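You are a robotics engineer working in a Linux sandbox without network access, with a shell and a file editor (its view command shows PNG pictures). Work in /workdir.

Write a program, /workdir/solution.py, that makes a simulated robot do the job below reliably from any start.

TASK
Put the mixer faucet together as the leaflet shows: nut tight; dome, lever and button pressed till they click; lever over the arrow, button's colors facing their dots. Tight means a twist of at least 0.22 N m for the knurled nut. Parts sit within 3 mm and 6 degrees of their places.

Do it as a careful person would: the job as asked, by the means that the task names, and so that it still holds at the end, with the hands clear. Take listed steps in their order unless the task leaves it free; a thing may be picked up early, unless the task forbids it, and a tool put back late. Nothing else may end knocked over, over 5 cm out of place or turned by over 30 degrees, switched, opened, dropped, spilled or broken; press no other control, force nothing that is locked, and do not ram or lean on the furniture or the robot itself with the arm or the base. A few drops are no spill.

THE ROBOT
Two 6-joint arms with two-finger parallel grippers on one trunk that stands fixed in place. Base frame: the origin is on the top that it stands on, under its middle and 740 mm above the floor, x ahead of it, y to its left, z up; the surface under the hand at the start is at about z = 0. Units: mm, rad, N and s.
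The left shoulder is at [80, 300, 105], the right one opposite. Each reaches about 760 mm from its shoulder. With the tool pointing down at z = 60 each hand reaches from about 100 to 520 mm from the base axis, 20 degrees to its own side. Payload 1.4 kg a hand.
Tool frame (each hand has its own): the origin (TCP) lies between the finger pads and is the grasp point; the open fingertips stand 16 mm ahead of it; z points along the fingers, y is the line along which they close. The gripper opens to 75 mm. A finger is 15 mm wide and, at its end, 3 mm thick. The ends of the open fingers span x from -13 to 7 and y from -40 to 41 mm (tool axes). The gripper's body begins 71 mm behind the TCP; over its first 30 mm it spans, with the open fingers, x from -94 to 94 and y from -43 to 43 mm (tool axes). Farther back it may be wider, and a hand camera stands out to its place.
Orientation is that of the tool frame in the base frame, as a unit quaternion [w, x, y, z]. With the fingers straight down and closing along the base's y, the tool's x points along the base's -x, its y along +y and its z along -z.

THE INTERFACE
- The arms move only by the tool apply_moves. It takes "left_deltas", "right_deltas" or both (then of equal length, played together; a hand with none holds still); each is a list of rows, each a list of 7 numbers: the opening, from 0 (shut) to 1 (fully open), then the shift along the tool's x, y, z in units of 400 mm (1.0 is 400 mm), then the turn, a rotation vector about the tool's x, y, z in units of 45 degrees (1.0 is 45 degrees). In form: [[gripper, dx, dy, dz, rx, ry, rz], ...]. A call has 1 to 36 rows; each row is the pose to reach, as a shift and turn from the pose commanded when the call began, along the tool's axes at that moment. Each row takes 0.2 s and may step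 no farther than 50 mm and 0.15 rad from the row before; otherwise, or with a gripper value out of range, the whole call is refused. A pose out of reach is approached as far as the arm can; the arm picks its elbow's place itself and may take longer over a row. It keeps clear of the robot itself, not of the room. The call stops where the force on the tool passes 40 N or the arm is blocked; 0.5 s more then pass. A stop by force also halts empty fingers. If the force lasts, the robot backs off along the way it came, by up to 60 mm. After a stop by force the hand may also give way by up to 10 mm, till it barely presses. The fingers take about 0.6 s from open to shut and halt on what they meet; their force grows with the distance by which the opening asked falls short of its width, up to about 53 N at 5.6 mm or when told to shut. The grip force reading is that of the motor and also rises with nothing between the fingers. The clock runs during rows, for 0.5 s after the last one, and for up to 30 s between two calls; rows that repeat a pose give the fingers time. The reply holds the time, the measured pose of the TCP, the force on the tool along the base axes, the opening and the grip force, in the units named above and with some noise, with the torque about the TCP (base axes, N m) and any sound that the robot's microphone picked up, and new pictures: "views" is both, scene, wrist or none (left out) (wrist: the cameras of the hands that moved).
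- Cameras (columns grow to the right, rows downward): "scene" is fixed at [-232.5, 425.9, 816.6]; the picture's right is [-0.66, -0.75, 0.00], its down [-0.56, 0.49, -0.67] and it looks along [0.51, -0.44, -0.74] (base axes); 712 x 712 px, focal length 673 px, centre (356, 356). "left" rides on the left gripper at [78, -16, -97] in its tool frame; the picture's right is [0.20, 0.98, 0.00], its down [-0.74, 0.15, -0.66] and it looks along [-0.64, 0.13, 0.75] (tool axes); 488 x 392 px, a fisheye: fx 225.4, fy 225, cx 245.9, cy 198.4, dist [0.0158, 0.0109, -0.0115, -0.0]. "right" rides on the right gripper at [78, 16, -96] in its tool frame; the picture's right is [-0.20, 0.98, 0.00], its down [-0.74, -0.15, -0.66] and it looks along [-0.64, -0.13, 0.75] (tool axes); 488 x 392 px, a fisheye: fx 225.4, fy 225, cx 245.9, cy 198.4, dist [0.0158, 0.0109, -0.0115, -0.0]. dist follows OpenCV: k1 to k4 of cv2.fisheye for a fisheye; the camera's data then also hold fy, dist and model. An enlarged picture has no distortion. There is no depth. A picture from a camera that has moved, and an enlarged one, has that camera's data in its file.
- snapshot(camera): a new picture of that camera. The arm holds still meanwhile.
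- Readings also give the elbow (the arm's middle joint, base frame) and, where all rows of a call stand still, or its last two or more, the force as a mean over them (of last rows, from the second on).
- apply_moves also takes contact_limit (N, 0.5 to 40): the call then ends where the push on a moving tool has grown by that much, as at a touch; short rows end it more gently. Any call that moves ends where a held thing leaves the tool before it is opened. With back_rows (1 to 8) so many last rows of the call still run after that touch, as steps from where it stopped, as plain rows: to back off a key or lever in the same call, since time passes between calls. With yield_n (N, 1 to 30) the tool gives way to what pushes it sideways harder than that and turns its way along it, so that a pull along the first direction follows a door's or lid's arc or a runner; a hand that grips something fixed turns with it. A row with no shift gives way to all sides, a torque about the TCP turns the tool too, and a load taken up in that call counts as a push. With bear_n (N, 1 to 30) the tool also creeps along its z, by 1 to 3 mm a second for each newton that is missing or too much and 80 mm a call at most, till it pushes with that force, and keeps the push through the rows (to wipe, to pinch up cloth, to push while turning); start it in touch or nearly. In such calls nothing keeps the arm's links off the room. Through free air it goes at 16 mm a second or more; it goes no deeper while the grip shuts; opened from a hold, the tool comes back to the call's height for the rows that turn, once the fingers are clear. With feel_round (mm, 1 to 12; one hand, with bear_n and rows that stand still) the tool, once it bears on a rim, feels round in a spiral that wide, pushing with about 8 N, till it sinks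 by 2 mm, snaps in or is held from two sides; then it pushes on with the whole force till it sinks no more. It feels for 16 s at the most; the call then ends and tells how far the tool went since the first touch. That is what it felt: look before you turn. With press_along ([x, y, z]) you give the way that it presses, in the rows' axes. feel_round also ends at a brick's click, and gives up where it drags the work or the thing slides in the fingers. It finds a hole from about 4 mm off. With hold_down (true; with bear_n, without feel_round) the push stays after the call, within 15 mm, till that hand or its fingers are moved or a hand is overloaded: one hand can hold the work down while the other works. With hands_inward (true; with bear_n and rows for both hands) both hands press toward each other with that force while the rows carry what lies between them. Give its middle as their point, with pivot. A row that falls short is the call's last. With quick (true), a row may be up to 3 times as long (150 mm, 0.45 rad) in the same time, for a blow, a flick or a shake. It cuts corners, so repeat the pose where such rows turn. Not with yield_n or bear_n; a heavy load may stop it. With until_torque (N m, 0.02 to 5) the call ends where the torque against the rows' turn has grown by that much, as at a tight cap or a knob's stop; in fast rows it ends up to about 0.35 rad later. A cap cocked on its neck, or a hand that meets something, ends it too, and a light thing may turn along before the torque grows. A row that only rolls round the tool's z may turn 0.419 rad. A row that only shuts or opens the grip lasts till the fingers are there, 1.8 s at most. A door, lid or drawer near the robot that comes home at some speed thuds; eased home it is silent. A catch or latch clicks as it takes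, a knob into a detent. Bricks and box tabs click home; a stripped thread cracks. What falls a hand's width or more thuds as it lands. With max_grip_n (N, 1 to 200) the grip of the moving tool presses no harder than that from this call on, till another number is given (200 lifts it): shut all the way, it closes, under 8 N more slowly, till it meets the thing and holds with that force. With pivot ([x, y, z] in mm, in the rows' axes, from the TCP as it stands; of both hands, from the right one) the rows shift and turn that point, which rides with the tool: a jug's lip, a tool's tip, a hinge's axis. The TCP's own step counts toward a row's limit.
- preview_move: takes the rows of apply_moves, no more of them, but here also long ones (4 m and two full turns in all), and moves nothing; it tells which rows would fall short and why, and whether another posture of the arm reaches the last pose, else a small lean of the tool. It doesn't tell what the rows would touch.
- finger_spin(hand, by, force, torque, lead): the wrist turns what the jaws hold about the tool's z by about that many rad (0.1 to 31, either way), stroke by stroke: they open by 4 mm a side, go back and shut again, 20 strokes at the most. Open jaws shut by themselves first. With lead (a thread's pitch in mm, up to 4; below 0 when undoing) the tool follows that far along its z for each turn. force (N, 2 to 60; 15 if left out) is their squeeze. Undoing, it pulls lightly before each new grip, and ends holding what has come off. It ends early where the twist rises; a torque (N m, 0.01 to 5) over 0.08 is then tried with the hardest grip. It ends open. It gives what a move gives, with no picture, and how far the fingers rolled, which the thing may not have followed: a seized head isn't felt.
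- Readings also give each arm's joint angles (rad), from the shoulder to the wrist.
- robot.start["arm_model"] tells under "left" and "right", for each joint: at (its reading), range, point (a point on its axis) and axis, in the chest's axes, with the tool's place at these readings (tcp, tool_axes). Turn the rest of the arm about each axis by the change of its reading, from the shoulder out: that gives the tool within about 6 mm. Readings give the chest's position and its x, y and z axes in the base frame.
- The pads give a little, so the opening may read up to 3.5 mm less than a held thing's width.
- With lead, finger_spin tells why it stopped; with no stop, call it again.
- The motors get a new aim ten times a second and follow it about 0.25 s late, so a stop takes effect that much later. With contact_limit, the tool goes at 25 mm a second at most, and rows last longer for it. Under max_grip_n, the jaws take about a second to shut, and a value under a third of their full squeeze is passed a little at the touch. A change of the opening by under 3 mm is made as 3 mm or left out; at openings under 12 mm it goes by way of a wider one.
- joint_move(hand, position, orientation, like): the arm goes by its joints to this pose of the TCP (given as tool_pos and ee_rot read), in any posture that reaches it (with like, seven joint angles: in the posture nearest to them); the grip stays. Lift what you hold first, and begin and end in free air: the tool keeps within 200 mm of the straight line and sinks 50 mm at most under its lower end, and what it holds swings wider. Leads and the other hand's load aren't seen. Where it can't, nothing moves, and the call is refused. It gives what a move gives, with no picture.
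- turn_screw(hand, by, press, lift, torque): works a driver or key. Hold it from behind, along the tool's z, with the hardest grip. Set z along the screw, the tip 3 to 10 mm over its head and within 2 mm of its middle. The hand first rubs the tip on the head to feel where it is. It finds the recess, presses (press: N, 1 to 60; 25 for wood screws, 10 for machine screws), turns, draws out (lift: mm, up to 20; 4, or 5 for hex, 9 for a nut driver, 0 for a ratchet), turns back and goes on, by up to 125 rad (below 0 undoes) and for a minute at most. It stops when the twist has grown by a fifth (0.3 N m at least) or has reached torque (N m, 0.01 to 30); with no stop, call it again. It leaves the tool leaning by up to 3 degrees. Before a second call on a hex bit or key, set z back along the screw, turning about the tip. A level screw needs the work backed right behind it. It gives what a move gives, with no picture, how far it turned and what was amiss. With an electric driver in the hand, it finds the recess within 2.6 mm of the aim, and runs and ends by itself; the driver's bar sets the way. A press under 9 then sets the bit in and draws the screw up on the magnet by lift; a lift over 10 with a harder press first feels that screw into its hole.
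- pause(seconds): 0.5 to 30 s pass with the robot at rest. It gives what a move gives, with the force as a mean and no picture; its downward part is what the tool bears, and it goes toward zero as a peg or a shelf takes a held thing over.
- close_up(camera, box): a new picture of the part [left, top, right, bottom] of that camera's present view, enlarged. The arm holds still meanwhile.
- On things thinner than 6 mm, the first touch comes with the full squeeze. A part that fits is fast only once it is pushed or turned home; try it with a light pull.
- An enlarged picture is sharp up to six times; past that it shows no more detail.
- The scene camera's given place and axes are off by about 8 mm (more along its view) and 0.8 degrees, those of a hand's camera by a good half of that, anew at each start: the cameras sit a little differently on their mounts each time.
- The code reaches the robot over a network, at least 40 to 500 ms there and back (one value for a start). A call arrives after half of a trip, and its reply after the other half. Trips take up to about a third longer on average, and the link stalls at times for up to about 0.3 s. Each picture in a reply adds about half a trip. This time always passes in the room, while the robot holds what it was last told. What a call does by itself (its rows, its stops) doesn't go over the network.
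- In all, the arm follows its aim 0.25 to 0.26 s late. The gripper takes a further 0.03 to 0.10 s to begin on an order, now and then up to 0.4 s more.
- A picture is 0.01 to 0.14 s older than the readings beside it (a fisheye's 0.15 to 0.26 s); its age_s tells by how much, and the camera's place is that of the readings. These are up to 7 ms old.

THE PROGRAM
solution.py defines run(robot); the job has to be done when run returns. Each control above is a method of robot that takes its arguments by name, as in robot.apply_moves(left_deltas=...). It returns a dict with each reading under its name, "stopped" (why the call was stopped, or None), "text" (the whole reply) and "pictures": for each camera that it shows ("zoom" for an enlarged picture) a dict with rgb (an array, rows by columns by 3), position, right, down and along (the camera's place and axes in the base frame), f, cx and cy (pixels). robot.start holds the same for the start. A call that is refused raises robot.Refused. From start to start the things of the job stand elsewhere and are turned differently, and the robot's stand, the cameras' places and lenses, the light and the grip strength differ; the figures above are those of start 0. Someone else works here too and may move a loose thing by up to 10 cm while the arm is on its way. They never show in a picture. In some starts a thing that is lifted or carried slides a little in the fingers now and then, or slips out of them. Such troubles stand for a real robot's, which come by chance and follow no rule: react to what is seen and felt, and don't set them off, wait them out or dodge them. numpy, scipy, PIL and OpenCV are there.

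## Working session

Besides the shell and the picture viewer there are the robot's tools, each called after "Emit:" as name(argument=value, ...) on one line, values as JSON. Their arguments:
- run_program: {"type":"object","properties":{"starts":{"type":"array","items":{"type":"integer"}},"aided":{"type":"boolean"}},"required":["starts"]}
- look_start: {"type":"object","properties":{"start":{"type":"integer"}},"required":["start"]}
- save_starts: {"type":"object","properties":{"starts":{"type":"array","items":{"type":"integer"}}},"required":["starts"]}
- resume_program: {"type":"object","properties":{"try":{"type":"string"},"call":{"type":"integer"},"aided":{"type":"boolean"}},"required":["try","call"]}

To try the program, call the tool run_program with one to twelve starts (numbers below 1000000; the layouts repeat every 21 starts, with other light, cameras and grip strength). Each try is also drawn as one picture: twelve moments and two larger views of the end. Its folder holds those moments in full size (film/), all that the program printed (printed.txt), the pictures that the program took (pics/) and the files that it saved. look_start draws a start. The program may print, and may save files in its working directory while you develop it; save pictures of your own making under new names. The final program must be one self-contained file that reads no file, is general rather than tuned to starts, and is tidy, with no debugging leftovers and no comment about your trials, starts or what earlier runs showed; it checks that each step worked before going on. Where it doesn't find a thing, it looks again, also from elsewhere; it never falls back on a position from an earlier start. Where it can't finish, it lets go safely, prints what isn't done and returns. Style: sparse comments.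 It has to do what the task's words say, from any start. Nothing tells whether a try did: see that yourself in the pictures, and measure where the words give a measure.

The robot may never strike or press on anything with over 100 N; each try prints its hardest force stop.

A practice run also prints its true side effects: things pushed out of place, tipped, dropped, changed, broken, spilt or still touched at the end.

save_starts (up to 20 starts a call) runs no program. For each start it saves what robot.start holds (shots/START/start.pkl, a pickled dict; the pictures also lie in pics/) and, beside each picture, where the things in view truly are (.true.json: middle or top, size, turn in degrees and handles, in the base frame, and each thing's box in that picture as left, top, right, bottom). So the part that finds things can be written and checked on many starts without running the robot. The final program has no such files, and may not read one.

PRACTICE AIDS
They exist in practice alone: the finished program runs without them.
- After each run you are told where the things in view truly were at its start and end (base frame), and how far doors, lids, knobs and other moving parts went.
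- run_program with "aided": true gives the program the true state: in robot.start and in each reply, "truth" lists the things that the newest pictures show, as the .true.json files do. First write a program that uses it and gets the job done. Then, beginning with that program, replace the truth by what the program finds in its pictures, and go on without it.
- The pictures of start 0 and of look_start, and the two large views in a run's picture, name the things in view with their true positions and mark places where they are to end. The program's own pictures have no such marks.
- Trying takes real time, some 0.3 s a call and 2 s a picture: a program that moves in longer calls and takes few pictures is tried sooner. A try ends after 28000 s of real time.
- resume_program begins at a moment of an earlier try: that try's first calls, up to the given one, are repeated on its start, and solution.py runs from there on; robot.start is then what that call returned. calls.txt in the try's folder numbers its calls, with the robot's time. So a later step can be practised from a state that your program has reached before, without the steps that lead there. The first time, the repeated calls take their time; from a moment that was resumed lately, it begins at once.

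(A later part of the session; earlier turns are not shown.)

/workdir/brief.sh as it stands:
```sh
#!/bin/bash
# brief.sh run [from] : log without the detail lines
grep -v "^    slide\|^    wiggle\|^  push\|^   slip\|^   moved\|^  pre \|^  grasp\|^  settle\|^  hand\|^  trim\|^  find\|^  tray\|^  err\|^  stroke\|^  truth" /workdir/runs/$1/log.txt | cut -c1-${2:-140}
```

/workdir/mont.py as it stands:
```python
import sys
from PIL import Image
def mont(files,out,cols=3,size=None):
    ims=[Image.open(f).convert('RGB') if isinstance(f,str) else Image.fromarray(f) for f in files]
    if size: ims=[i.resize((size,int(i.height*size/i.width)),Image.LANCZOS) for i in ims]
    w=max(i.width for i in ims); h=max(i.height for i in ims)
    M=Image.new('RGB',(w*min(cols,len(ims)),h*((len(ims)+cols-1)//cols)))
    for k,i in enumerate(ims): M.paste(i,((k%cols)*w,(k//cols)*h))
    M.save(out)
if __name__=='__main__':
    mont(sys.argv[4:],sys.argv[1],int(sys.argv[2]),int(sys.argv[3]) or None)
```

```bash
cd /workdir; grep -n "button" runs/039_start29/log.txt | cut -c1-170 | head -40; grep -n "spout" runs/039_start29/log.txt | cut -c1-170 | head -60; sed -n '/^spout left 2.8/,/seat #43/p' runs/039_start29/log.txt | cut -c1-150 | grep -v "^    "
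```

```text
27:  find #10 button: [ -59.7  -244.34   14.62] yaw 172.7 tilt 178.1 score 0.84
36:  err button            [ 0.21  2.48 -2.61] yaw 17.0 tilt 178.0 0.0
297:button right 4.2 spare 15 h 8.0 [ -20.   -240.     15.35] yaw 98.2 tilt 114.0 lean -32.0
298:  pre #81 button: [ -59.04 -247.18   15.16] yaw 172.7 tilt 179.5 score 0.75
299:  pre #82 button: [ -57.58 -248.58   15.47] yaw 172.7 tilt 175.0 score 0.64
300:  pre #83 button: [ -55.95 -248.28   14.99] yaw 172.7 tilt 176.1 score 0.70
303:  hand #84 button: [ -19.3  -241.21   91.72] yaw 79.8 tilt 114.3 score 0.89
305:button: no hand can move the button
306:button: no hand can move the button
307:button: no hand can move the button
308:button: no hand can move the button
309:button: no hand can move the button
310:button: no hand can move the button
311:button: no hand can move the button
312:button: no hand can move the button
313:button: no hand can move the button
314:button: no hand can move the button
315:button: no hand can move the button
316:button: no hand can move the button
317:button: no hand can move the button
318:Stopped: the button is not in its place. Not mounted: button
15:  find #4 spout: [ 56.9  259.11   3.37] yaw -94.2 tilt 1.1 score 0.75
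30:  err spout             [-0.62 -1.41  0.13] yaw -0.0 tilt 1.0 0.0
88:spout left 2.8 spare 15 h 17.0 [-0.  0. 48.] yaw -0.0 tilt 0.0 lean 29.0
89:  pre #23 spout: [ 56.92 257.89   3.66] yaw -94.0 tilt 0.7 score 0.75
90:  pre #24 spout: [ 57.12 257.55   3.13] yaw -93.5 tilt 0.6 score 0.70
91:  pre #25 spout: [ 56.88 257.34   3.8 ] yaw -93.6 tilt 1.2 score 0.66
94:spout: the spout slipped out
96:  find #26 spout: [ 50.08 272.16   2.71] yaw -99.9 tilt 0.9 score 0.70
97:spout left 2.9 spare 15 h 16.0 [-0. -0. 48.] yaw 0.0 tilt 0.0 lean 22.0
98:  pre #27 spout: [ 49.84 269.55   3.07] yaw -98.9 tilt 0.2 score 0.76
99:  pre #28 spout: [ 50.24 270.12   3.18] yaw -99.3 tilt 0.7 score 0.73
100:  pre #29 spout: [ 50.18 269.61   3.21] yaw -98.8 tilt 0.8 score 0.70
103:  hand #30 spout: [  3.38  -0.58 133.44] yaw -0.2 tilt 2.9 score 0.80
105:spout left 2.4 spare 15 h 14.0 [ 50.18 269.61   3.21] yaw -98.8 tilt 0.8 lean 18.0
107:  hand #31 spout: [ 48.34 265.94  66.96] yaw -98.9 tilt 2.2 score 0.80
109:spout left 3.0 spare 15 h 16.0 [ 0. -0. 48.] yaw -0.0 tilt 0.0 lean 22.0
110:  pre #32 spout: [ 49.82 270.59   3.7 ] yaw -98.9 tilt 0.4 score 0.76
111:  pre #33 spout: [ 50.74 270.39   2.95] yaw -99.0 tilt 0.6 score 0.71
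112:  pre #34 spout: [ 50.7  270.07   3.19] yaw -98.6 tilt 0.8 score 0.71
115:  hand #35 spout: [ 16.18   2.1  132.3 ] yaw -8.8 tilt 25.0 score 0.58
117:spout left 7.5 spare 15 h 20.0 [ 50.7  270.07   3.19] yaw -98.6 tilt 0.8 lean -4.0
119:  hand #36 spout: [ 50.46 269.26  72.28] yaw -102.2 tilt 3.6 score 0.87
121:spout left 4.3 spare 15 h 15.0 [ 50.7  270.07   3.19] yaw -98.6 tilt 0.8 lean -6.0
123:  hand #37 spout: [ 47.58 266.07  68.71] yaw -98.7 tilt 2.6 score 0.89
125:spout left 3.0 spare 15 h 16.0 [ 0.  0. 48.] yaw -0.0 tilt 0.0 lean 22.0
126:  pre #38 spout: [ 50.68 273.39   3.43] yaw -97.8 tilt 0.3 score 0.76
127:  pre #39 spout: [ 51.7  273.52   3.5 ] yaw -98.1 tilt 0.7 score 0.72
128:  pre #40 spout: [ 51.47 273.11   3.06] yaw -97.6 tilt 0.7 score 0.73
131:  hand #41 spout: [  1.42   0.59 134.55] yaw 0.3 tilt 0.2 score 0.78
133:== CKPT call 306 t=569.8 real=569 wait=451 pics=78 rss=425 hover spout
136:  hand #42 spout: [  0.27   0.67 133.44] yaw 0.3 tilt 0.5 score 0.78
147:  seat #43 spout: [ 0.66  0.01 48.56] yaw 0.0 tilt 2.2 score 0.73
148:  truth [('el spout', [255.0, 88.0, 100.0], -90.0, 2), ('et block', [315.0, 87.0, 61.0], -90.0, 0)]
149:== CKPT call 326 t=596.5 real=600 wait=481 pics=82 rss=425 done spout
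spout left 2.8 spare 15 h 17.0 [-0.  0. 48.] yaw -0.0 tilt 0.0 lean 29.0
  pre #23 spout: [ 56.92 257.89   3.66] yaw -94.0 tilt 0.7 score 0.75
  pre #24 spout: [ 57.12 257.55   3.13] yaw -93.5 tilt 0.6 score 0.70
  pre #25 spout: [ 56.88 257.34   3.8 ] yaw -93.6 tilt 1.2 score 0.66
  grasp miss [ 0.01 -0.52 -0.18] width 52.5 [-1.   0.7  0.5]
   [186] stopped in row 10 (left hand): the held thing left the tool; the commanded pose is now the measured one
spout: the spout slipped out
   weigh 0.72 0.61 [ 1.41 -0.42  0.11] [-0.53 -1.45  0.17]
  find #26 spout: [ 50.08 272.16   2.71] yaw -99.9 tilt 0.9 score 0.70
spout left 2.9 spare 15 h 16.0 [-0. -0. 48.] yaw 0.0 tilt 0.0 lean 22.0
  pre #27 spout: [ 49.84 269.55   3.07] yaw -98.9 tilt 0.2 score 0.76
  pre #28 spout: [ 50.24 270.12   3.18] yaw -99.3 tilt 0.7 score 0.73
  pre #29 spout: [ 50.18 269.61   3.21] yaw -98.8 tilt 0.8 score 0.70
  grasp miss [-0.13 -0.82 -1.56] width 52.2 [1.2 0.3 1. ]
   weigh 0.8 0.8 [0.02 0.04 0.01] [ 0.15 -0.01 -0.09]
  hand #30 spout: [  3.38  -0.58 133.44] yaw -0.2 tilt 2.9 score 0.80
   moved in hand [ 2.82 -0.28  0.58] [-0.07 -3.97 -0.29]
spout left 2.4 spare 15 h 14.0 [ 50.18 269.61   3.21] yaw -98.8 tilt 0.8 lean 18.0
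   weigh 0.8 0.8 [-0.33  0.09  0.16] [ 0.14  0.05 -0.04]
  hand #31 spout: [ 48.34 265.94  66.96] yaw -98.9 tilt 2.2 score 0.80
   moved in hand [-0.11  0.22 -0.62] [ 0.41  0.01 -0.2 ]
spout left 3.0 spare 15 h 16.0 [ 0. -0. 48.] yaw -0.0 tilt 0.0 lean 22.0
  pre #32 spout: [ 49.82 270.59   3.7 ] yaw -98.9 tilt 0.4 score 0.76
  pre #33 spout: [ 50.74 270.39   2.95] yaw -99.0 tilt 0.6 score 0.71
  pre #34 spout: [ 50.7  270.07   3.19] yaw -98.6 tilt 0.8 score 0.71
  grasp miss [ 0.33 -0.35  0.07] width 52.2 [-0.6  0.4  1.4]
   weigh 0.34 0.58 [16.5   1.76 -2.54] [  8.66 -23.36 -10.7 ]
  hand #35 spout: [ 16.18   2.1  132.3 ] yaw -8.8 tilt 25.0 score 0.58
   moved in hand [15.16  4.4  -0.54] [  8.54 -24.4   -6.16]
spout left 7.5 spare 15 h 20.0 [ 50.7  270.07   3.19] yaw -98.6 tilt 0.8 lean -4.0
   weigh 0.87 0.89 [-0.19 -0.12  0.31] [-0.04 -0.07 -0.06]
  hand #36 spout: [ 50.46 269.26  72.28] yaw -102.2 tilt 3.6 score 0.87
   moved in hand [-4.43 -0.65  4.43] [ 2.71 -1.34 -3.65]
spout left 4.3 spare 15 h 15.0 [ 50.7  270.07   3.19] yaw -98.6 tilt 0.8 lean -6.0
   weigh 0.89 0.89 [ 0.25  0.04 -0.22] [-0.03 -0.13 -0.04]
  hand #37 spout: [ 47.58 266.07  68.71] yaw -98.7 tilt 2.6 score 0.89
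   moved in hand [-1.13  0.24  0.65] [-0.01  0.12 -0.12]
spout left 3.0 spare 15 h 16.0 [ 0.  0. 48.] yaw -0.0 tilt 0.0 lean 22.0
  pre #38 spout: [ 50.68 273.39   3.43] yaw -97.8 tilt 0.3 score 0.76
  pre #39 spout: [ 51.7  273.52   3.5 ] yaw -98.1 tilt 0.7 score 0.72
  pre #40 spout: [ 51.47 273.11   3.06] yaw -97.6 tilt 0.7 score 0.73
  grasp miss [ 0.72 -0.18 -0.73] width 52.2 [1.2 0.7 1.5]
   weigh 0.78 0.77 [ 0.26  0.14 -0.14] [ 0.17 -0.04 -0.02]
  hand #41 spout: [  1.42   0.59 134.55] yaw 0.3 tilt 0.2 score 0.78
   moved in hand [0.5  0.12 0.52] [-0.8  -1.17  0.31]
== CKPT call 306 t=569.8 real=569 wait=451 pics=78 rss=425 hover spout
  trim [-0.29 -0.16 -0.05]
   weigh 0.78 0.78 [ 0.34  0.16 -0.22] [ 0.25 -0.03 -0.07]
  hand #42 spout: [  0.27   0.67 133.44] yaw 0.3 tilt 0.5 score 0.78
   moved in hand [ 0.32  0.   -0.1 ] [-0.06 -0.08  0.07]
  settle [-0.39  0.16 -0.95] [ -0.68  -0.01 123.  ] yaw 0.1 tilt 0.3
   weigh 0.73 0.75 [ 1.24  0.11 -0.88] [ 0.47 -0.05 -0.19]
  seat #43 spout: [ 0.66  0.01 48.56] yaw 0.0 tilt 2.2 score 0.73
```

```bash
cd /workdir; for s in 31 35 40; do echo "=== $s"; ./brief.sh 039_start$s 170 | grep -v "weigh\|CKPT"; done
```

```text
=== 31
left arm calibrated to 0.4 mm
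right arm calibrated to 0.3 mm
foot ring right 2.7 spare 15 h 4.0 [ 0.  0. 45.] yaw 110.0 tilt 0.0 lean 43.0
   [104] right hand out of reach, approached as far as the arm can: row 2 (row 2: the arm would meet the robot's body; short by 7.0 mm and 0.0 rad)
   [106] right hand out of reach, approached as far as the arm can: row 1 (row 1: the arm would meet the robot's body; short by 31.0 mm and 0.017 rad)
   [107] right hand out of reach, approached as far as the arm can: row 1 (row 1: the arm would meet the robot's body; short by 21.0 mm and 0.017 rad)
foot ring: the right hand does not get down
foot ring right 5.0 spare 15 h 4.0 [ 0.  0. 45.] yaw 50.0 tilt 0.0 lean 36.0
  seat #17 foot ring: [ 0.3  -0.11 33.74] yaw 47.6 tilt 0.5 score 0.63
lower glide ring left 3.0 spare 15 h -2.0 [ 0.   0.  56.5] yaw 50.0 tilt 0.0 lean 22.0
  seat #23 lower glide ring: [-0.34 -0.18 44.65] yaw 44.9 tilt 0.2 score 0.70
spout left 4.4 spare 15 h 18.0 [ 0.  0. 48.] yaw 75.0 tilt 0.0 lean 36.0
  seat #29 spout: [ 0.25  1.16 48.4 ] yaw 75.5 tilt 1.9 score 0.72
  seat #33 spout: [ 0.75 -0.43 48.48] yaw -1.0 tilt 2.2 score 0.74
upper glide ring left 3.4 spare 15 h 2.0 [ -0.  -0. 107.] yaw 90.0 tilt 0.0 lean 29.0
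  seat #39 upper glide ring: [  0.3   -0.04 109.97] yaw 91.6 tilt 13.1 score 0.51
  seat #40 upper glide ring: [  0.48  -0.6  110.21] yaw 91.5 tilt 12.5 score 0.42
  seat #41 upper glide ring: [ -0.7    0.   100.14] yaw 91.6 tilt 1.5 score 0.67
cartridge right 3.2 spare 15 h 43.0 [ 0.  0. 85.] yaw 0.0 tilt 0.0 lean 22.0
  seat #47 cartridge: [-0.17 -0.85 85.28] yaw -0.9 tilt 0.9 score 0.75
nut right 2.1 spare 15 h 6.0 [  0.    0.  109.5] yaw 0.0 tilt 0.0 lean 22.0
  seat #53 nut: [  0.04   0.23 108.7 ] yaw -2.7 tilt 0.6 score 0.64
   [430] stopped in row 22 (right hand): the torque grew by the amount asked; the commanded pose is now the measured one
   [436] stopped in row 17 (right hand): the torque grew by the amount asked; the commanded pose is now the measured one
  seat #54 nut: [ -0.2   -0.14 104.37] yaw -0.7 tilt 0.8 score 0.67
dome right 4.5 spare 15 h 4.0 [  0.    0.  124.5] yaw -20.0 tilt 0.0 lean 22.0
  seat #60 dome: [  0.12  -0.09 125.8 ] yaw -23.1 tilt 0.1 score 0.85
   [489] heard: snap
  seat #61 dome: [  0.08  -0.   124.5 ] yaw -24.1 tilt 0.5 score 0.87
lever right 4.9 spare 15 h 9.0 [-125.   -300.      4.39] yaw 20.0 tilt 15.0 lean 15.0
lever right 2.0 spare 15 h 9.0 [  0.   -0.  143.5] yaw 0.0 tilt 0.0 lean 22.0
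  seat #71 lever: [  0.82  -0.27 145.26] yaw -0.7 tilt 2.9 score 0.64
   [594] heard: snap
  seat #72 lever: [  0.79   0.23 143.  ] yaw -0.4 tilt 0.7 score 0.64
button right 4.7 spare 15 h 11.0 [  0.    0.  167.5] yaw 0.0 tilt 0.0 lean 29.0
   [627] heard: snap
  seat #78 button: [ -0.25  -0.05 169.99] yaw -1.5 tilt 5.0 score 0.72
  seat #79 button: [ -0.11  -0.36 169.21] yaw -0.4 tilt 0.3 score 0.79
  seat #80 spout: [ 0.03  0.49 49.18] yaw -0.4 tilt 2.2 score 0.78
  seat #81 lever: [  0.3   -0.47 143.53] yaw 0.6 tilt 0.5 score 0.67
The faucet is assembled.
END 1276.2 1309.6696753501892
=== 35
left arm calibrated to 0.3 mm
right arm calibrated to 0.3 mm
foot ring left 7.5 spare 15 h 2.0 [ 0.  0. 45.] yaw 150.0 tilt 0.0 lean -20.0
  seat #15 foot ring: [-0.4   0.08 33.51] yaw 147.4 tilt 0.4 score 0.63
lower glide ring left 2.8 spare 15 h -2.0 [ 0.   0.  56.5] yaw -140.0 tilt 0.0 lean 22.0
  seat #21 lower glide ring: [-0.38 -0.39 44.66] yaw -135.2 tilt 0.6 score 0.71
spout left 4.7 spare 15 h 16.0 [-0. -0. 48.] yaw 90.0 tilt 0.0 lean 22.0
  seat #27 spout: [ 0.27  0.72 48.61] yaw 89.7 tilt 2.1 score 0.72
  seat #31 spout: [ 1.25 -0.85 48.33] yaw 1.2 tilt 2.2 score 0.75
upper glide ring left 3.3 spare 15 h 1.0 [  0.   0. 107.] yaw -120.0 tilt 0.0 lean 15.0
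  seat #37 upper glide ring: [  0.24   0.05 100.34] yaw -125.6 tilt 1.7 score 0.65
cartridge right 5.8 spare 15 h 43.0 [ -95. -120.   -0.] yaw -20.0 tilt 0.0 lean 22.0
cartridge left 3.2 spare 15 h 43.0 [-0.  0. 85.] yaw -0.0 tilt 0.0 lean 22.0
  seat #47 cartridge: [ 0.18 -0.64 84.73] yaw -0.9 tilt 1.0 score 0.73
nut right 2.2 spare 15 h 7.0 [  0.    0.  109.5] yaw 80.0 tilt 0.0 lean 29.0
  seat #53 nut: [  0.12   0.41 108.67] yaw 81.3 tilt 0.3 score 0.65
   [442] stopped in row 23 (left hand): the torque grew by the amount asked; the commanded pose is now the measured one
   [448] stopped in row 29 (left hand): the torque grew by the amount asked; the commanded pose is now the measured one
  seat #54 nut: [  0.17   0.54 104.29] yaw 85.4 tilt 0.7 score 0.65
dome right 4.5 spare 15 h 5.0 [  0.   -0.  124.5] yaw -80.0 tilt 0.0 lean 29.0
  seat #64 dome: [ -0.35  -0.03 125.87] yaw -87.2 tilt 0.1 score 0.88
   [524] heard: snap
  seat #65 dome: [ -0.22  -0.07 124.75] yaw -81.0 tilt 0.5 score 0.86
lever left 3.2 spare 15 h 9.0 [ -0.    0.  143.5] yaw -0.0 tilt 0.0 lean 15.0
  seat #71 lever: [  0.2    0.73 144.97] yaw -1.3 tilt 2.1 score 0.73
   [578] heard: snap
  seat #72 lever: [  0.11   0.92 143.35] yaw 0.6 tilt 0.3 score 0.56
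  seat #73 lever: [ -0.11   0.84 143.46] yaw 0.5 tilt 0.5 score 0.67
button right 5.7 spare 15 h 11.0 [ -0.    0.  167.5] yaw 0.0 tilt 0.0 lean 29.0
button: the button is no longer there
button left 7.6 spare 15 h 12.0 [-80. 135.   0.] yaw -100.0 tilt 0.0 lean 43.0
button: the left arm finds no way
button left 5.9 spare 15 h 12.0 [-157.06 -337.18   -0.02] yaw 93.3 tilt 0.1 lean 43.0
button left 7.7 spare 15 h 12.0 [-80. 135.   0.] yaw -100.0 tilt 0.0 lean 43.0
button left 5.1 spare 15 h 11.0 [ -0.   -0.  167.5] yaw 0.0 tilt 0.0 lean 29.0
  seat #90 button: [  0.03   0.2  168.8 ] yaw 0.2 tilt 1.3 score 0.75
   [714] heard: snap
  seat #91 button: [  0.04   0.25 167.47] yaw -0.3 tilt 0.7 score 0.75
  seat #92 spout: [ 0.17 -0.53 49.19] yaw -0.7 tilt 2.3 score 0.74
  seat #93 lever: [  0.35   1.21 143.49] yaw 0.5 tilt 0.6 score 0.57
The faucet is assembled.
END 1378.0 1390.9011108875275
=== 40
left arm calibrated to 0.3 mm
right arm calibrated to 0.3 mm
foot ring right 2.7 spare 15 h 4.0 [-0.  0. 45.] yaw 40.0 tilt 0.0 lean 43.0
  seat #14 foot ring: [-0.18  0.1  33.95] yaw 47.2 tilt 0.5 score 0.66
lower glide ring left 2.8 spare 15 h -1.0 [ 0.   0.  56.5] yaw -40.0 tilt 0.0 lean 29.0
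  seat #20 lower glide ring: [ 0.04 -0.49 44.7 ] yaw -30.3 tilt 0.8 score 0.68
spout left 2.9 spare 15 h 17.0 [-0. -0. 48.] yaw 0.0 tilt 0.0 lean 29.0
spout left 1.6 spare 15 h 16.0 [ 54.37 255.89   5.25] yaw -88.3 tilt 0.8 lean 29.0
spout left 2.9 spare 15 h 17.0 [ 0. -0. 48.] yaw -0.0 tilt 0.0 lean 29.0
  seat #31 spout: [ 0.54 -0.22 48.85] yaw -0.6 tilt 2.1 score 0.68
upper glide ring left 3.4 spare 15 h 2.0 [ -0.   0. 107.] yaw -70.0 tilt 0.0 lean 29.0
  seat #37 upper glide ring: [  0.12  -4.24 108.16] yaw -21.9 tilt 12.7 score 0.52
  seat #38 upper glide ring: [  0.36  -0.07 109.84] yaw -57.2 tilt 13.7 score 0.40
  seat #39 upper glide ring: [  0.21  -0.34 100.35] yaw -57.4 tilt 1.6 score 0.62
cartridge right 3.2 spare 15 h 43.0 [ 0.  0. 85.] yaw -0.0 tilt 0.0 lean 22.0
  seat #45 cartridge: [ 0.61  0.97 84.73] yaw 0.6 tilt 0.8 score 0.82
nut right 2.1 spare 15 h 6.0 [ -0.    0.  109.5] yaw 10.0 tilt 0.0 lean 22.0
  seat #51 nut: [ -0.06   0.22 108.96] yaw 17.0 tilt 0.4 score 0.69
   [426] stopped in row 27 (right hand): the torque grew by the amount asked; the commanded pose is now the measured one
   [437] stopped in row 6 (right hand): the torque grew by the amount asked; the commanded pose is now the measured one
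   [443] stopped in row 14 (right hand): the torque grew by the amount asked; the commanded pose is now the measured one
  seat #52 nut: [ -0.09   0.08 104.49] yaw 21.9 tilt 1.1 score 0.65
dome right 4.5 spare 15 h 4.0 [ -0.   -0.  124.5] yaw 100.0 tilt 0.0 lean 22.0
  seat #58 dome: [ -0.14   0.31 126.19] yaw 104.9 tilt 0.3 score 0.88
   [501] heard: snap
  seat #59 dome: [  0.41   0.23 124.47] yaw 100.9 tilt 0.1 score 0.86
lever right 4.2 spare 15 h 9.0 [  -5.   -180.      8.39] yaw 80.0 tilt 15.0 lean 22.0
lever right 2.1 spare 15 h 9.0 [ -0.   -0.  143.5] yaw 0.0 tilt 0.0 lean 22.0
  seat #69 lever: [ -0.58   0.52 145.82] yaw -0.1 tilt 3.0 score 0.68
   [578] heard: snap
  seat #70 lever: [  0.07   0.8  143.4 ] yaw 0.2 tilt 0.5 score 0.65
button right 5.1 spare 15 h 11.0 [ -0.    0.  167.5] yaw -0.0 tilt 0.0 lean 29.0
  seat #76 button: [ -0.17   0.37 169.33] yaw 2.3 tilt 2.7 score 0.73
The button does not click.
button right 6.6 spare 15 h 11.0 [  0.    0.  167.5] yaw 0.0 tilt 0.0 lean 29.0
   [667] heard: snap
  seat #82 button: [  0.03   0.54 168.42] yaw 1.2 tilt 0.7 score 0.78
  seat #83 button: [ -0.63   0.33 169.45] yaw 0.5 tilt 2.5 score 0.73
  seat #84 spout: [ 0.63 -0.64 48.78] yaw -1.6 tilt 2.3 score 0.75
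  seat #85 lever: [ -0.02   0.92 143.43] yaw 0.3 tilt 0.6 score 0.68
The faucet is assembled.
END 1259.3 1315.3715987205505
```

```bash
cd /workdir; for s in 31 40; do echo "=== $s"; sed -n '/^button /,$p' runs/039_start$s/log.txt | cut -c1-170 ; done
```

```text
=== 31
button right 4.7 spare 15 h 11.0 [  0.    0.  167.5] yaw 0.0 tilt 0.0 lean 29.0
  pre #73 button: [ -20.92 -187.34    5.31] yaw 94.4 tilt 0.4 score 0.90
  pre #74 button: [ -20.41 -186.8     4.87] yaw 93.9 tilt 0.5 score 0.89
  pre #75 button: [ -20.34 -184.78    4.2 ] yaw 93.4 tilt 0.2 score 0.96
  grasp miss [-0.32 -0.34  0.36] width 13.7 [ 0.4 -0.2  2.4]
   weigh 0.94 0.92 [ 0.75 -0.11 -0.37] [-0.09 -0.19  0.22]
  hand #76 button: [  3.19   0.07 192.07] yaw 0.4 tilt 1.8 score 0.94
   moved in hand [ 2.09 -0.18 -0.28] [-0.86  0.06  0.49]
== CKPT call 614 t=1200.1 real=1240 wait=1090 pics=135 rss=416 hover button
  trim [ 0.68 -0.87 -0.28]
   weigh 0.96 0.96 [-0.17  0.02  0.09] [-0.02  0.01 -0.1 ]
  hand #77 button: [  0.52  -0.04 185.43] yaw 0.8 tilt 0.2 score 0.96
   moved in hand [ 0.33 -0.02 -0.17] [ 0.03 -0.18  0.82]
  settle [ 0.27  0.4  -1.54] [  0.95  -0.47 175.18] yaw -0.4 tilt 0.4
    slide 169.2 [  1.52  -1.53 171.  ] yaw -0.1 tilt 0.3 [1.  1.  1.8]
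    slide 166.2 [  1.51  -0.88 168.25] yaw -0.1 tilt 0.7 [-0.1  0.5  4.7]
   [627] heard: snap
   weigh 0.72 0.57 [0.82 0.24 7.72] [  9.89 -40.46   2.69]
  seat #78 button: [ -0.25  -0.05 169.99] yaw -1.5 tilt 5.0 score 0.72
  push 3 [ -4.01  -0.45 181.4 ] [-0.33  0.77 -0.15] [0.1 0.3 2.5] 0.0
  push 7 [ -4.37  -0.67 180.82] [-0.39  0.93 -0.12] [1.  0.3 3.3] 0.0
  push 11 [ -4.4   -1.18 179.94] [-0.43  1.05 -0.2 ] [-0.3 -0.3 11.3] 0.0
  push 15 [ -5.58  -1.32 179.28] [-0.56  1.31 -0.07] [ 0.5  0.2 14. ] 0.0
  push 19 [ -6.81  -2.39 178.34] [-0.81  1.69 -0.04] [ 0.   0.9 17.5] 0.0
  push 23 [ -7.2   -2.36 174.03] [-1.22  2.39  0.01] [ 0.2  0.6 18.4] 0.0
  push 27 [ -7.85  -2.7  172.56] [-1.32  2.6   0.03] [ 1.7  1.2 22.3] 0.0
   weigh 0.79 0.55 [1.68 0.41 2.92] [  8.8  -27.59  -4.03]
  seat #79 button: [ -0.11  -0.36 169.21] yaw -0.4 tilt 0.3 score 0.79
  truth [('d button', [315.0, -113.0, 175.0], -91.0, 0), ('et block', [315.0, -113.0, 61.0], -90.0, 0)]
== CKPT call 653 t=1252.2 real=1292 wait=1137 pics=142 rss=416 done button
   weigh 0.78 0.78 [0.01 0.39 0.35] [-0.14 -0.06  0.11]
  seat #80 spout: [ 0.03  0.49 49.18] yaw -0.4 tilt 2.2 score 0.78
   weigh 0.67 0.68 [ 0.13 -0.34 -0.  ] [-0.43 -0.16  0.14]
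  seat #81 lever: [  0.3   -0.47 143.53] yaw 0.6 tilt 0.5 score 0.67
The faucet is assembled.
END 1276.2 1309.6696753501892
=== 40
button right 5.1 spare 15 h 11.0 [ -0.    0.  167.5] yaw -0.0 tilt 0.0 lean 29.0
  pre #71 button: [ -88.53 -231.84    1.4 ] yaw -149.4 tilt 0.8 score 0.92
  pre #72 button: [ -88.27 -233.82   -0.23] yaw -150.1 tilt 0.5 score 0.92
  pre #73 button: [ -87.67 -233.03   -0.22] yaw -149.9 tilt 0.4 score 0.96
  grasp miss [-0.54 -0.56 -0.11] width 13.6 [-0.9 -0.2  0.5]
   weigh 0.94 0.94 [-0.45 -0.9   0.48] [-0.16  0.17  0.32]
  hand #74 button: [  0.33  -1.81 193.41] yaw -2.1 tilt 1.1 score 0.94
   moved in hand [ 0.26 -0.82  0.32] [-0.15 -0.33 -1.34]
== CKPT call 599 t=1132.7 real=1189 wait=1045 pics=130 rss=411 hover button
  trim [ 0.6  -0.36 -0.22]
   weigh 0.91 0.93 [-0.38 -0.7   0.37] [-0.13  0.1   0.18]
  hand #75 button: [  0.24   0.26 184.72] yaw -0.1 tilt 0.1 score 0.91
   moved in hand [ 0.27  0.43 -0.23] [ 0.03 -0.03 -0.31]
  settle [0.36 0.05 0.49] [  0.96  -0.31 177.26] yaw 0.2 tilt 0.2
    slide 171.3 [ -0.1    0.07 173.36] yaw -0.1 tilt 0.5 [1.9 0.2 2.8]
    slide 166.3 [  0.82  -0.18 172.76] yaw -0.2 tilt 1.1 [ 0.3 -0.4  2.6]
    wiggle 0 [2. 0.] 5.0 [0. 0.] [  2.23   0.8  167.78] yaw 0.1 tilt 1.3 [-0.9  1.3  0. ]
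   weigh 0.73 0.54 [1.61 1.37 2.44] [ 17.19 -19.81  -4.4 ]
  seat #76 button: [ -0.17   0.37 169.33] yaw 2.3 tilt 2.7 score 0.73
  push 3 [ -2.48  -0.62 180.74] [-0.25  0.33 -0.03] [-0.3  0.7  3.1] 0.0
  push 7 [ -3.49  -1.57 179.73] [-0.37  0.74 -0.01] [1.7 1.  6.5] 0.0
  push 11 [ -5.01  -1.44 178.05] [-0.59  0.94  0.13] [0.5 0.5 8.7] 0.0
  push 15 [ -5.48  -2.19 177.55] [-0.72  1.19  0.05] [ 1.5  0.  12.1] 0.0
  push 19 [ -6.63  -3.18 176.38] [-0.96  1.43  0.02] [ 0.5  0.8 17.2] 0.0
  push 23 [ -6.91  -3.84 173.98] [-1.16  1.78 -0.02] [ 0.9  0.5 18.2] 0.0
  push 27 [ -7.15  -4.53 170.39] [-1.46  2.35 -0.08] [ 0.   0.6 19.5] 0.0
  push 31 [ -8.24  -5.13 168.71] [-1.77  2.76 -0.08] [ 0.4  1.  21.8] 0.0
  push 35 [ -9.15  -4.54 167.71] [-1.8   2.87 -0.01] [ 0.4  1.  26.2] 0.0
  push 39 [ -8.73  -5.41 167.33] [-2.05  3.12 -0.09] [ 2.6  2.  28.2] 0.0
  push 43 [ -9.55  -5.13 166.43] [-2.08  3.24 -0.02] [ 3.1  1.4 31.9] 0.0
  push 47 [-10.17  -4.65 165.93] [-2.14  3.4  -0.  ] [ 4.6  2.  34.8] 0.0
The button does not click.
button right 6.6 spare 15 h 11.0 [  0.    0.  167.5] yaw 0.0 tilt 0.0 lean 29.0
  pre #77 button: [ -0.42   0.8  168.68] yaw 4.1 tilt 0.5 score 0.78
  pre #78 button: [  0.1   -0.55 168.94] yaw 4.2 tilt 0.5 score 0.89
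  pre #79 button: [ -0.09  -0.6  169.02] yaw 4.0 tilt 0.6 score 0.93
  grasp miss [ 0.52 -0.25  0.99] width 13.3 [0.1 1.8 2.5]
   weigh 0.94 0.94 [-0.47 -0.1   0.23] [0.05 0.15 0.35]
  hand #80 button: [  2.52   2.12 195.75] yaw -1.3 tilt 1.8 score 0.94
   moved in hand [ 2.43  0.78 -1.13] [ 2.01  0.18 -1.31]
== CKPT call 655 t=1200.2 real=1258 wait=1107 pics=139 rss=411 hover button
  trim [-0.17  0.27 -0.51]
   weigh 0.96 0.96 [ 0.17  0.03 -0.09] [-0.07 -0.02  0.47]
  hand #81 button: [ -0.56   0.61 184.58] yaw 0.8 tilt 0.3 score 0.96
   moved in hand [-0.47 -0.05  0.22] [0.11 0.13 0.73]
  settle [-0.25 -0.09  0.12] [ -0.41   0.19 176.6 ] yaw 0.0 tilt 0.1
    slide 170.6 [  0.45   0.64 171.52] yaw -0.0 tilt 0.4 [1.6 0.7 0.8]
    slide 166.0 [  0.88   0.64 167.83] yaw -0.0 tilt 0.7 [ 0.7 -0.1  2.1]
   [667] heard: snap
   weigh 0.78 0.54 [ 0.49 -0.07  5.35] [ -0.39 -35.84   0.72]
  seat #82 button: [  0.03   0.54 168.42] yaw 1.2 tilt 0.7 score 0.78
  push 3 [ -1.92  -1.93 180.78] [-0.51  0.58  0.04] [-0.1  0.1  3.4] 0.0
  push 7 [ -2.54  -1.95 180.09] [-0.58  0.68  0.15] [ 0.5 -0.6  5.5] 0.0
  push 11 [ -2.78  -2.29 179.5 ] [-0.68  0.82  0.15] [0.4 0.5 7. ] 0.0
  push 15 [ -2.79  -3.11 178.9 ] [-0.73  0.85  0.09] [ 0.9  0.8 11.7] 0.0
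  push 19 [ -3.76  -4.08 178.12] [-0.91  1.15  0.03] [ 1.   0.4 16. ] 0.0
  push 23 [ -4.09  -3.88 175.74] [-1.28  1.66  0.15] [ 0.9 -0.1 18.9] 0.0
  push 27 [ -4.46  -4.8  172.69] [-1.66  2.01 -0.02] [ 0.5  0.9 20.8] 0.0
   weigh 0.73 0.52 [2.08 3.31 1.31] [ 26.61 -14.11  -6.5 ]
  seat #83 button: [ -0.63   0.33 169.45] yaw 0.5 tilt 2.5 score 0.73
  truth [('d button', [314.0, -113.0, 175.0], -88.0, 0), ('et block', [315.0, -113.0, 61.0], -90.0, 0)]
== CKPT call 689 t=1243.2 real=1303 wait=1147 pics=146 rss=411 done button
   weigh 0.75 0.66 [-1.37 -2.64  1.86] [-2.57  0.24  3.13]
  seat #84 spout: [ 0.63 -0.64 48.78] yaw -1.6 tilt 2.3 score 0.75
   weigh 0.68 0.66 [ 2.37  1.35 -0.76] [ 0.81 -0.78 -0.53]
  seat #85 lever: [ -0.02   0.92 143.43] yaw 0.3 tilt 0.6 score 0.68
The faucet is assembled.
END 1259.3 1315.3715987205505
```

```bash
cd /workdir; for s in 26 35; do echo "=== $s"; sed -n '/^button /,$p' runs/039_start$s/log.txt | cut -c1-170 | tail -32; done; ls runs/039_start31 | grep -v "^v_\|^ck_"; tail -5 runs/039_start31/printed.txt
```

```text
=== 26
  pre #76 button: [-143.27 -215.26    0.2 ] yaw 25.7 tilt 1.0 score 0.90
  pre #77 button: [-141.55 -215.27    0.65] yaw 25.4 tilt 0.4 score 0.93
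  pre #78 button: [-140.09 -214.71   -0.33] yaw 25.9 tilt 0.3 score 0.93
  grasp miss [ 0.23  0.65 -1.1 ] width 13.5 [-0.7 -0.2 -0.1]
   weigh 0.92 0.92 [ 0.1  -0.29 -0.14] [-0.1   0.08 -0.16]
  hand #79 button: [  0.93  -3.46 190.93] yaw 9.1 tilt 1.3 score 0.92
   moved in hand [ 2.83 -1.52 -0.35] [ 0.02 -1.51  8.96]
== CKPT call 659 t=1297.7 real=1334 wait=1182 pics=137 rss=419 hover button
  trim [-0.05 -0.22 -0.36]
   weigh 0.9 0.89 [ 0.36 -0.65 -0.35] [ 0.06 -0.44  0.82]
  hand #80 button: [ -0.03   0.15 185.05] yaw -4.4 tilt 1.2 score 0.90
   moved in hand [-0.31  0.39  0.21] [-0.23  0.82 -4.35]
  settle [-0.24  0.21 -0.36] [ -0.3   -0.01 176.29] yaw 0.1 tilt 0.2
    slide 170.3 [  0.34  -0.93 173.56] yaw 0.1 tilt 0.7 [ 1.6 -0.4  2.6]
    slide 166.1 [ -0.22  -2.17 171.74] yaw -0.0 tilt 0.7 [ 1.  -0.5  1.4]
    wiggle 0 [2. 0.] 5.0 [0. 0.] [  0.82  -0.84 167.73] yaw -0.2 tilt 0.2 [-2.4  0.2 -0.6]
   weigh 0.77 0.51 [ 2.24 -1.74  1.99] [-19.05 -22.33   6.51]
  seat #81 button: [ -0.24  -0.43 168.55] yaw -2.8 tilt 1.0 score 0.77
  push 3 [ -1.87  -1.4  181.1 ] [ 0.29  0.16 -0.1 ] [ 0.  -0.6  4.6] 0.0
  push 7 [ -2.1   -0.52 180.01] [0.46 0.31 0.02] [0.3 0.  5.7] 0.0
   [697] heard: snap
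  push 11 [ -3.04  -0.79 178.21] [ 0.81  0.53 -0.04] [ 0.  -0.8  9.1] 0.0
   weigh 0.7 0.5 [ 2.95 -3.28  2.56] [-30.62 -24.94   3.24]
  seat #82 button: [  0.04  -0.24 167.53] yaw -2.2 tilt 3.4 score 0.70
  truth [('d button', [315.0, -13.0, 174.0], -93.0, 0), ('et block', [315.0, -13.0, 61.0], -90.0, 0)]
== CKPT call 701 t=1352.8 real=1388 wait=1233 pics=144 rss=419 done button
   weigh 0.78 0.66 [ 2.04  0.96 -1.93] [-1.38 -0.52 -1.  ]
  seat #83 spout: [ 0.33 -0.21 48.67] yaw -2.2 tilt 2.3 score 0.78
   weigh 0.64 0.61 [ 1.29  1.68 -0.3 ] [ 3.27 -2.1  -2.97]
  seat #84 lever: [  0.16   1.1  143.83] yaw -0.9 tilt 1.7 score 0.64
The faucet is assembled.
END 1377.7 1402.4105710983276
=== 35
  pre #86 button: [-81.34 135.4   -0.51] yaw -106.2 tilt 0.9 score 0.93
  pre #87 button: [-80.69 134.95   0.02] yaw -104.9 tilt 0.3 score 0.96
  grasp miss [-0.57  0.24  0.56] width 13.4 [-0.1 -0.9  0.9]
   weigh 0.96 0.96 [ 0.06  0.01 -0.03] [ 0.05 -0.    0.01]
  hand #88 button: [  0.23  -3.13 189.83] yaw -2.0 tilt 1.8 score 0.96
   moved in hand [ 0.06 -0.59 -0.62] [ 0.06  0.12 -1.16]
== CKPT call 685 t=1316.0 real=1332 wait=1144 pics=147 rss=415 hover button
  trim [-0.07 -0.45 -0.15]
   weigh 0.97 0.97 [-0.1  -0.    0.05] [ 0.07  0.04 -0.21]
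  hand #89 button: [  0.13  -0.04 185.3 ] yaw 0.5 tilt 0.3 score 0.97
   moved in hand [-0.26  0.03  0.22] [ 0.04 -0.02  0.29]
  settle [ 0.38 -0.03 -0.04] [  0.3   -0.48 176.81] yaw -0.2 tilt 0.2
    slide 170.8 [ -0.05  -0.02 172.6 ] yaw -0.2 tilt 0.0 [ 1.5 -0.5  1.1]
    slide 166.4 [  1.02  -0.14 171.15] yaw 0.0 tilt 1.0 [ 1.5 -0.2  3. ]
    wiggle 0 [2. 0.] 5.0 [0. 0.] [  1.79   0.96 167.35] yaw 0.1 tilt 0.3 [-0.7  2.5 -1.4]
   weigh 0.75 0.54 [ 0.87 -0.75  4.1 ] [-17.19 -19.96   5.74]
  seat #90 button: [  0.03   0.2  168.8 ] yaw 0.2 tilt 1.3 score 0.75
  push 3 [ -1.69   2.19 180.56] [ 0.27  0.47 -0.11] [ 0.6 -0.6  4. ] 0.0
  push 7 [ -2.7    2.99 178.93] [ 0.26  0.78 -0.1 ] [ 0.2 -0.6  6.4] 0.0
  push 11 [ -3.18   3.2  177.72] [ 0.22  0.72 -0.12] [ 0.8 -0.5  6.9] 0.0
   [714] heard: snap
  push 15 [ -3.52   3.18 176.82] [ 0.44  1.14 -0.16] [ 1.4 -0.8 10.8] 0.0
   weigh 0.75 0.56 [-0.64  1.66  9.34] [-24.61 -34.23   7.09]
  seat #91 button: [  0.04   0.25 167.47] yaw -0.3 tilt 0.7 score 0.75
  truth [('d button', [315.0, 87.0, 174.0], -90.0, 0), ('et block', [315.0, 87.0, 61.0], -90.0, 0)]
== CKPT call 718 t=1355.7 real=1375 wait=1184 pics=154 rss=415 done button
   weigh 0.74 0.75 [ 0.23 -0.38 -0.04] [-0.34 -0.23 -0.63]
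  seat #92 spout: [ 0.17 -0.53 49.19] yaw -0.7 tilt 2.3 score 0.74
   weigh 0.57 0.6 [ 1.59  1.03 -0.57] [ 0.35 -0.71 -0.59]
  seat #93 lever: [  0.35   1.21 143.49] yaw 0.5 tilt 0.6 score 0.57
The faucet is assembled.
END 1378.0 1390.9011108875275
calls.txt
film
film.png
log.txt
pics
printed.txt
solution.py
tiles.pkl
```

```bash
cd /workdir; sed -n '620,632p' runs/039_start31/calls.txt | cut -c1-300; sed -n '660,670p' runs/039_start40/calls.txt | cut -c1-300; for r in runs/03[2-6]*; do echo "== $r"; sed -n '/^button /,$p' $r/log.txt | grep "heard\|seat.*button\|truth.*button\|click" | cut -c1-120; done
```

```text
620 1205.8 s close_up
621 1206.3 s close_up
622 1208.2 s apply_moves
623 1209.4 s apply_moves
624 1210.5 s apply_moves
625 1212.0 s apply_moves
626 1213.5 s apply_moves
627 1215.3 s apply_moves
628 1216.7 s apply_moves
629 1219.3 s apply_moves
630 1219.5 s close_up
631 1220.0 s close_up
632 1225.2 s apply_moves
660 1204.8 s close_up
661 1205.3 s close_up
662 1207.3 s apply_moves
663 1208.3 s apply_moves
664 1209.4 s apply_moves
665 1210.9 s apply_moves
666 1212.4 s apply_moves
667 1213.8 s apply_moves
668 1215.0 s apply_moves
669 1217.0 s apply_moves
670 1217.2 s close_up
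== runs/032_start0
== runs/032_start1
== runs/032_start14
== runs/032_start19
== runs/032_start2
== runs/032_start3
== runs/032_start4
   [606] heard: snap
  seat #73 button: [  0.24   0.24 168.42] yaw -3.9 tilt 1.0 score 0.80
  seat #77 button: [  0.     0.39 168.63] yaw -0.8 tilt 0.8 score 0.82
  truth [('d button', [315.0, 88.0, 175.0], -91.0, 0), ('et block', [315.0, 87.0, 61.0], -90.0, 0)]
== runs/032_start5
== runs/033_start1
  seat #69 button: [ -1.21  -0.46 170.26] yaw 11.9 tilt 10.4 score 0.51
  seat #70 button: [ -0.69  -0.09 169.74] yaw 7.1 tilt 12.1 score 0.46
  seat #71 button: [  0.1   -0.72 170.26] yaw 3.8 tilt 20.1 score 0.66
  seat #77 button: [  0.05   0.42 168.5 ] yaw -5.1 tilt 0.9 score 0.81
   [596] heard: snap
  seat #81 button: [  0.44   0.71 167.72] yaw -6.9 tilt 3.6 score 0.74
  seat #82 button: [  0.57   0.39 167.75] yaw -7.9 tilt 3.3 score 0.74
  seat #86 button: [  0.6    0.22 167.93] yaw -0.2 tilt 4.2 score 0.71
The button does not click.
   [656] heard: pop
  seat #92 button: [ -0.36   0.33 169.02] yaw 3.2 tilt 1.9 score 0.73
   [684] heard: snap
  seat #93 button: [  0.19   0.51 167.39] yaw 2.5 tilt 2.4 score 0.71
  truth [('d button', [315.0, -113.0, 174.0], -87.0, 0), ('et block', [315.0, -113.0, 61.0], -90.0, 0)]
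== runs/033_start14
  seat #78 button: [  0.6    1.04 168.42] yaw 3.1 tilt 0.6 score 0.79
   [645] heard: snap
  seat #79 button: [  1.04  -0.27 167.08] yaw 4.9 tilt 1.8 score 0.79
  seat #83 button: [  0.52   0.24 167.42] yaw -1.1 tilt 0.7 score 0.78
  truth [('d button', [315.0, 87.0, 174.0], -91.0, 0), ('et block', [315.0, 87.0, 61.0], -90.0, 0)]
== runs/033_start2
== runs/033_start3
  seat #82 button: [  0.31   0.06 168.06] yaw 3.0 tilt 2.4 score 0.68
   [595] heard: snap
  seat #83 button: [  0.31   0.1  167.13] yaw 3.0 tilt 1.1 score 0.72
  truth [('d button', [315.0, -113.0, 174.0], -86.0, 0), ('et block', [315.0, -113.0, 61.0], -90.0, 0)]
== runs/033_start5
  seat #77 button: [  0.65   0.18 172.44] yaw 0.6 tilt 11.1 score 0.49
  seat #78 button: [  0.17   2.45 169.83] yaw -2.5 tilt 4.4 score 0.41
  seat #79 button: [  0.13   2.61 169.8 ] yaw 6.7 tilt 3.5 score 0.39
  seat #81 button: [ -0.9    0.07 168.8 ] yaw -2.5 tilt 8.0 score 0.35
  seat #82 button: [  0.09  -0.36 173.73] yaw -25.3 tilt 11.2 score 0.37
  seat #83 button: [  1.04   0.97 170.57] yaw 15.8 tilt 9.8 score 0.34
  seat #84 button: [  0.18  -0.63 173.03] yaw -144.7 tilt 10.5 score 0.30
  seat #85 button: [ -0.04   0.62 167.07] yaw 170.0 tilt 7.0 score 0.37
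  seat #86 button: [ -0.35   0.96 167.96] yaw 48.4 tilt 7.1 score 0.34
  seat #87 button: [  1.29   2.43 168.47] yaw 1.7 tilt 1.2 score 0.36
  seat #88 button: [  0.44   0.33 169.2 ] yaw 88.7 tilt 11.8 score 0.34
  seat #89 button: [ -0.39   2.95 170.66] yaw 5.6 tilt 1.5 score 0.41
  seat #90 button: [  1.67  -0.7  171.09] yaw -126.7 tilt 2.0 score 0.29
  seat #91 button: [  0.53  -0.46 174.29] yaw -31.1 tilt 18.1 score 0.43
  seat #92 button: [ -0.3   -0.61 175.17] yaw -14.5 tilt 14.2 score 0.35
== runs/034_start2
== runs/035_start2
== runs/036_start10
== runs/036_start19
== runs/036_start2
  seat #69 button: [  0.46  -0.54 169.12] yaw 0.7 tilt 1.2 score 0.77
The button does not click.
  seat #75 button: [  0.35  -0.17 168.85] yaw 4.3 tilt 0.6 score 0.78
   [624] heard: snap
  seat #76 button: [  0.24  -0.29 167.88] yaw 3.5 tilt 0.5 score 0.74
  seat #80 button: [  0.16  -0.19 167.94] yaw 1.4 tilt 0.1 score 0.79
  truth [('d button', [316.0, -163.0, 174.0], -89.0, 0), ('et block', [315.0, -163.0, 61.0], -90.0, 0)]
== runs/036_start6
  seat #100 button: [ -0.21   0.07 168.64] yaw -0.5 tilt 2.4 score 0.72
   [792] heard: snap
  seat #101 button: [  0.01  -0.31 167.44] yaw 0.3 tilt 2.6 score 0.70
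  truth [('d button', [315.0, -113.0, 174.0], -89.0, 0), ('et block', [315.0, -113.0, 61.0], -90.0, 0)]
== runs/036_start7
  seat #73 button: [ -0.54   0.06 168.57] yaw -1.6 tilt 1.6 score 0.80
   [624] heard: snap
  seat #74 button: [ -0.21   0.03 167.42] yaw -1.6 tilt 2.0 score 0.78
  truth [('d button', [315.0, -113.0, 174.0], -90.0, 0), ('et block', [315.0, -113.0, 61.0], -90.0, 0)]
```

```bash
cd /workdir; python3 mont.py /tmp/m.jpg 3 660 runs/039_start31/v_078_seat.jpg runs/039_start31/v_079_seat.jpg runs/039_start26/v_082_seat.jpg runs/039_start40/v_076_seat.jpg runs/039_start40/v_083_seat.jpg runs/039_start35/v_091_seat.jpg
```

```text
(no output)
```

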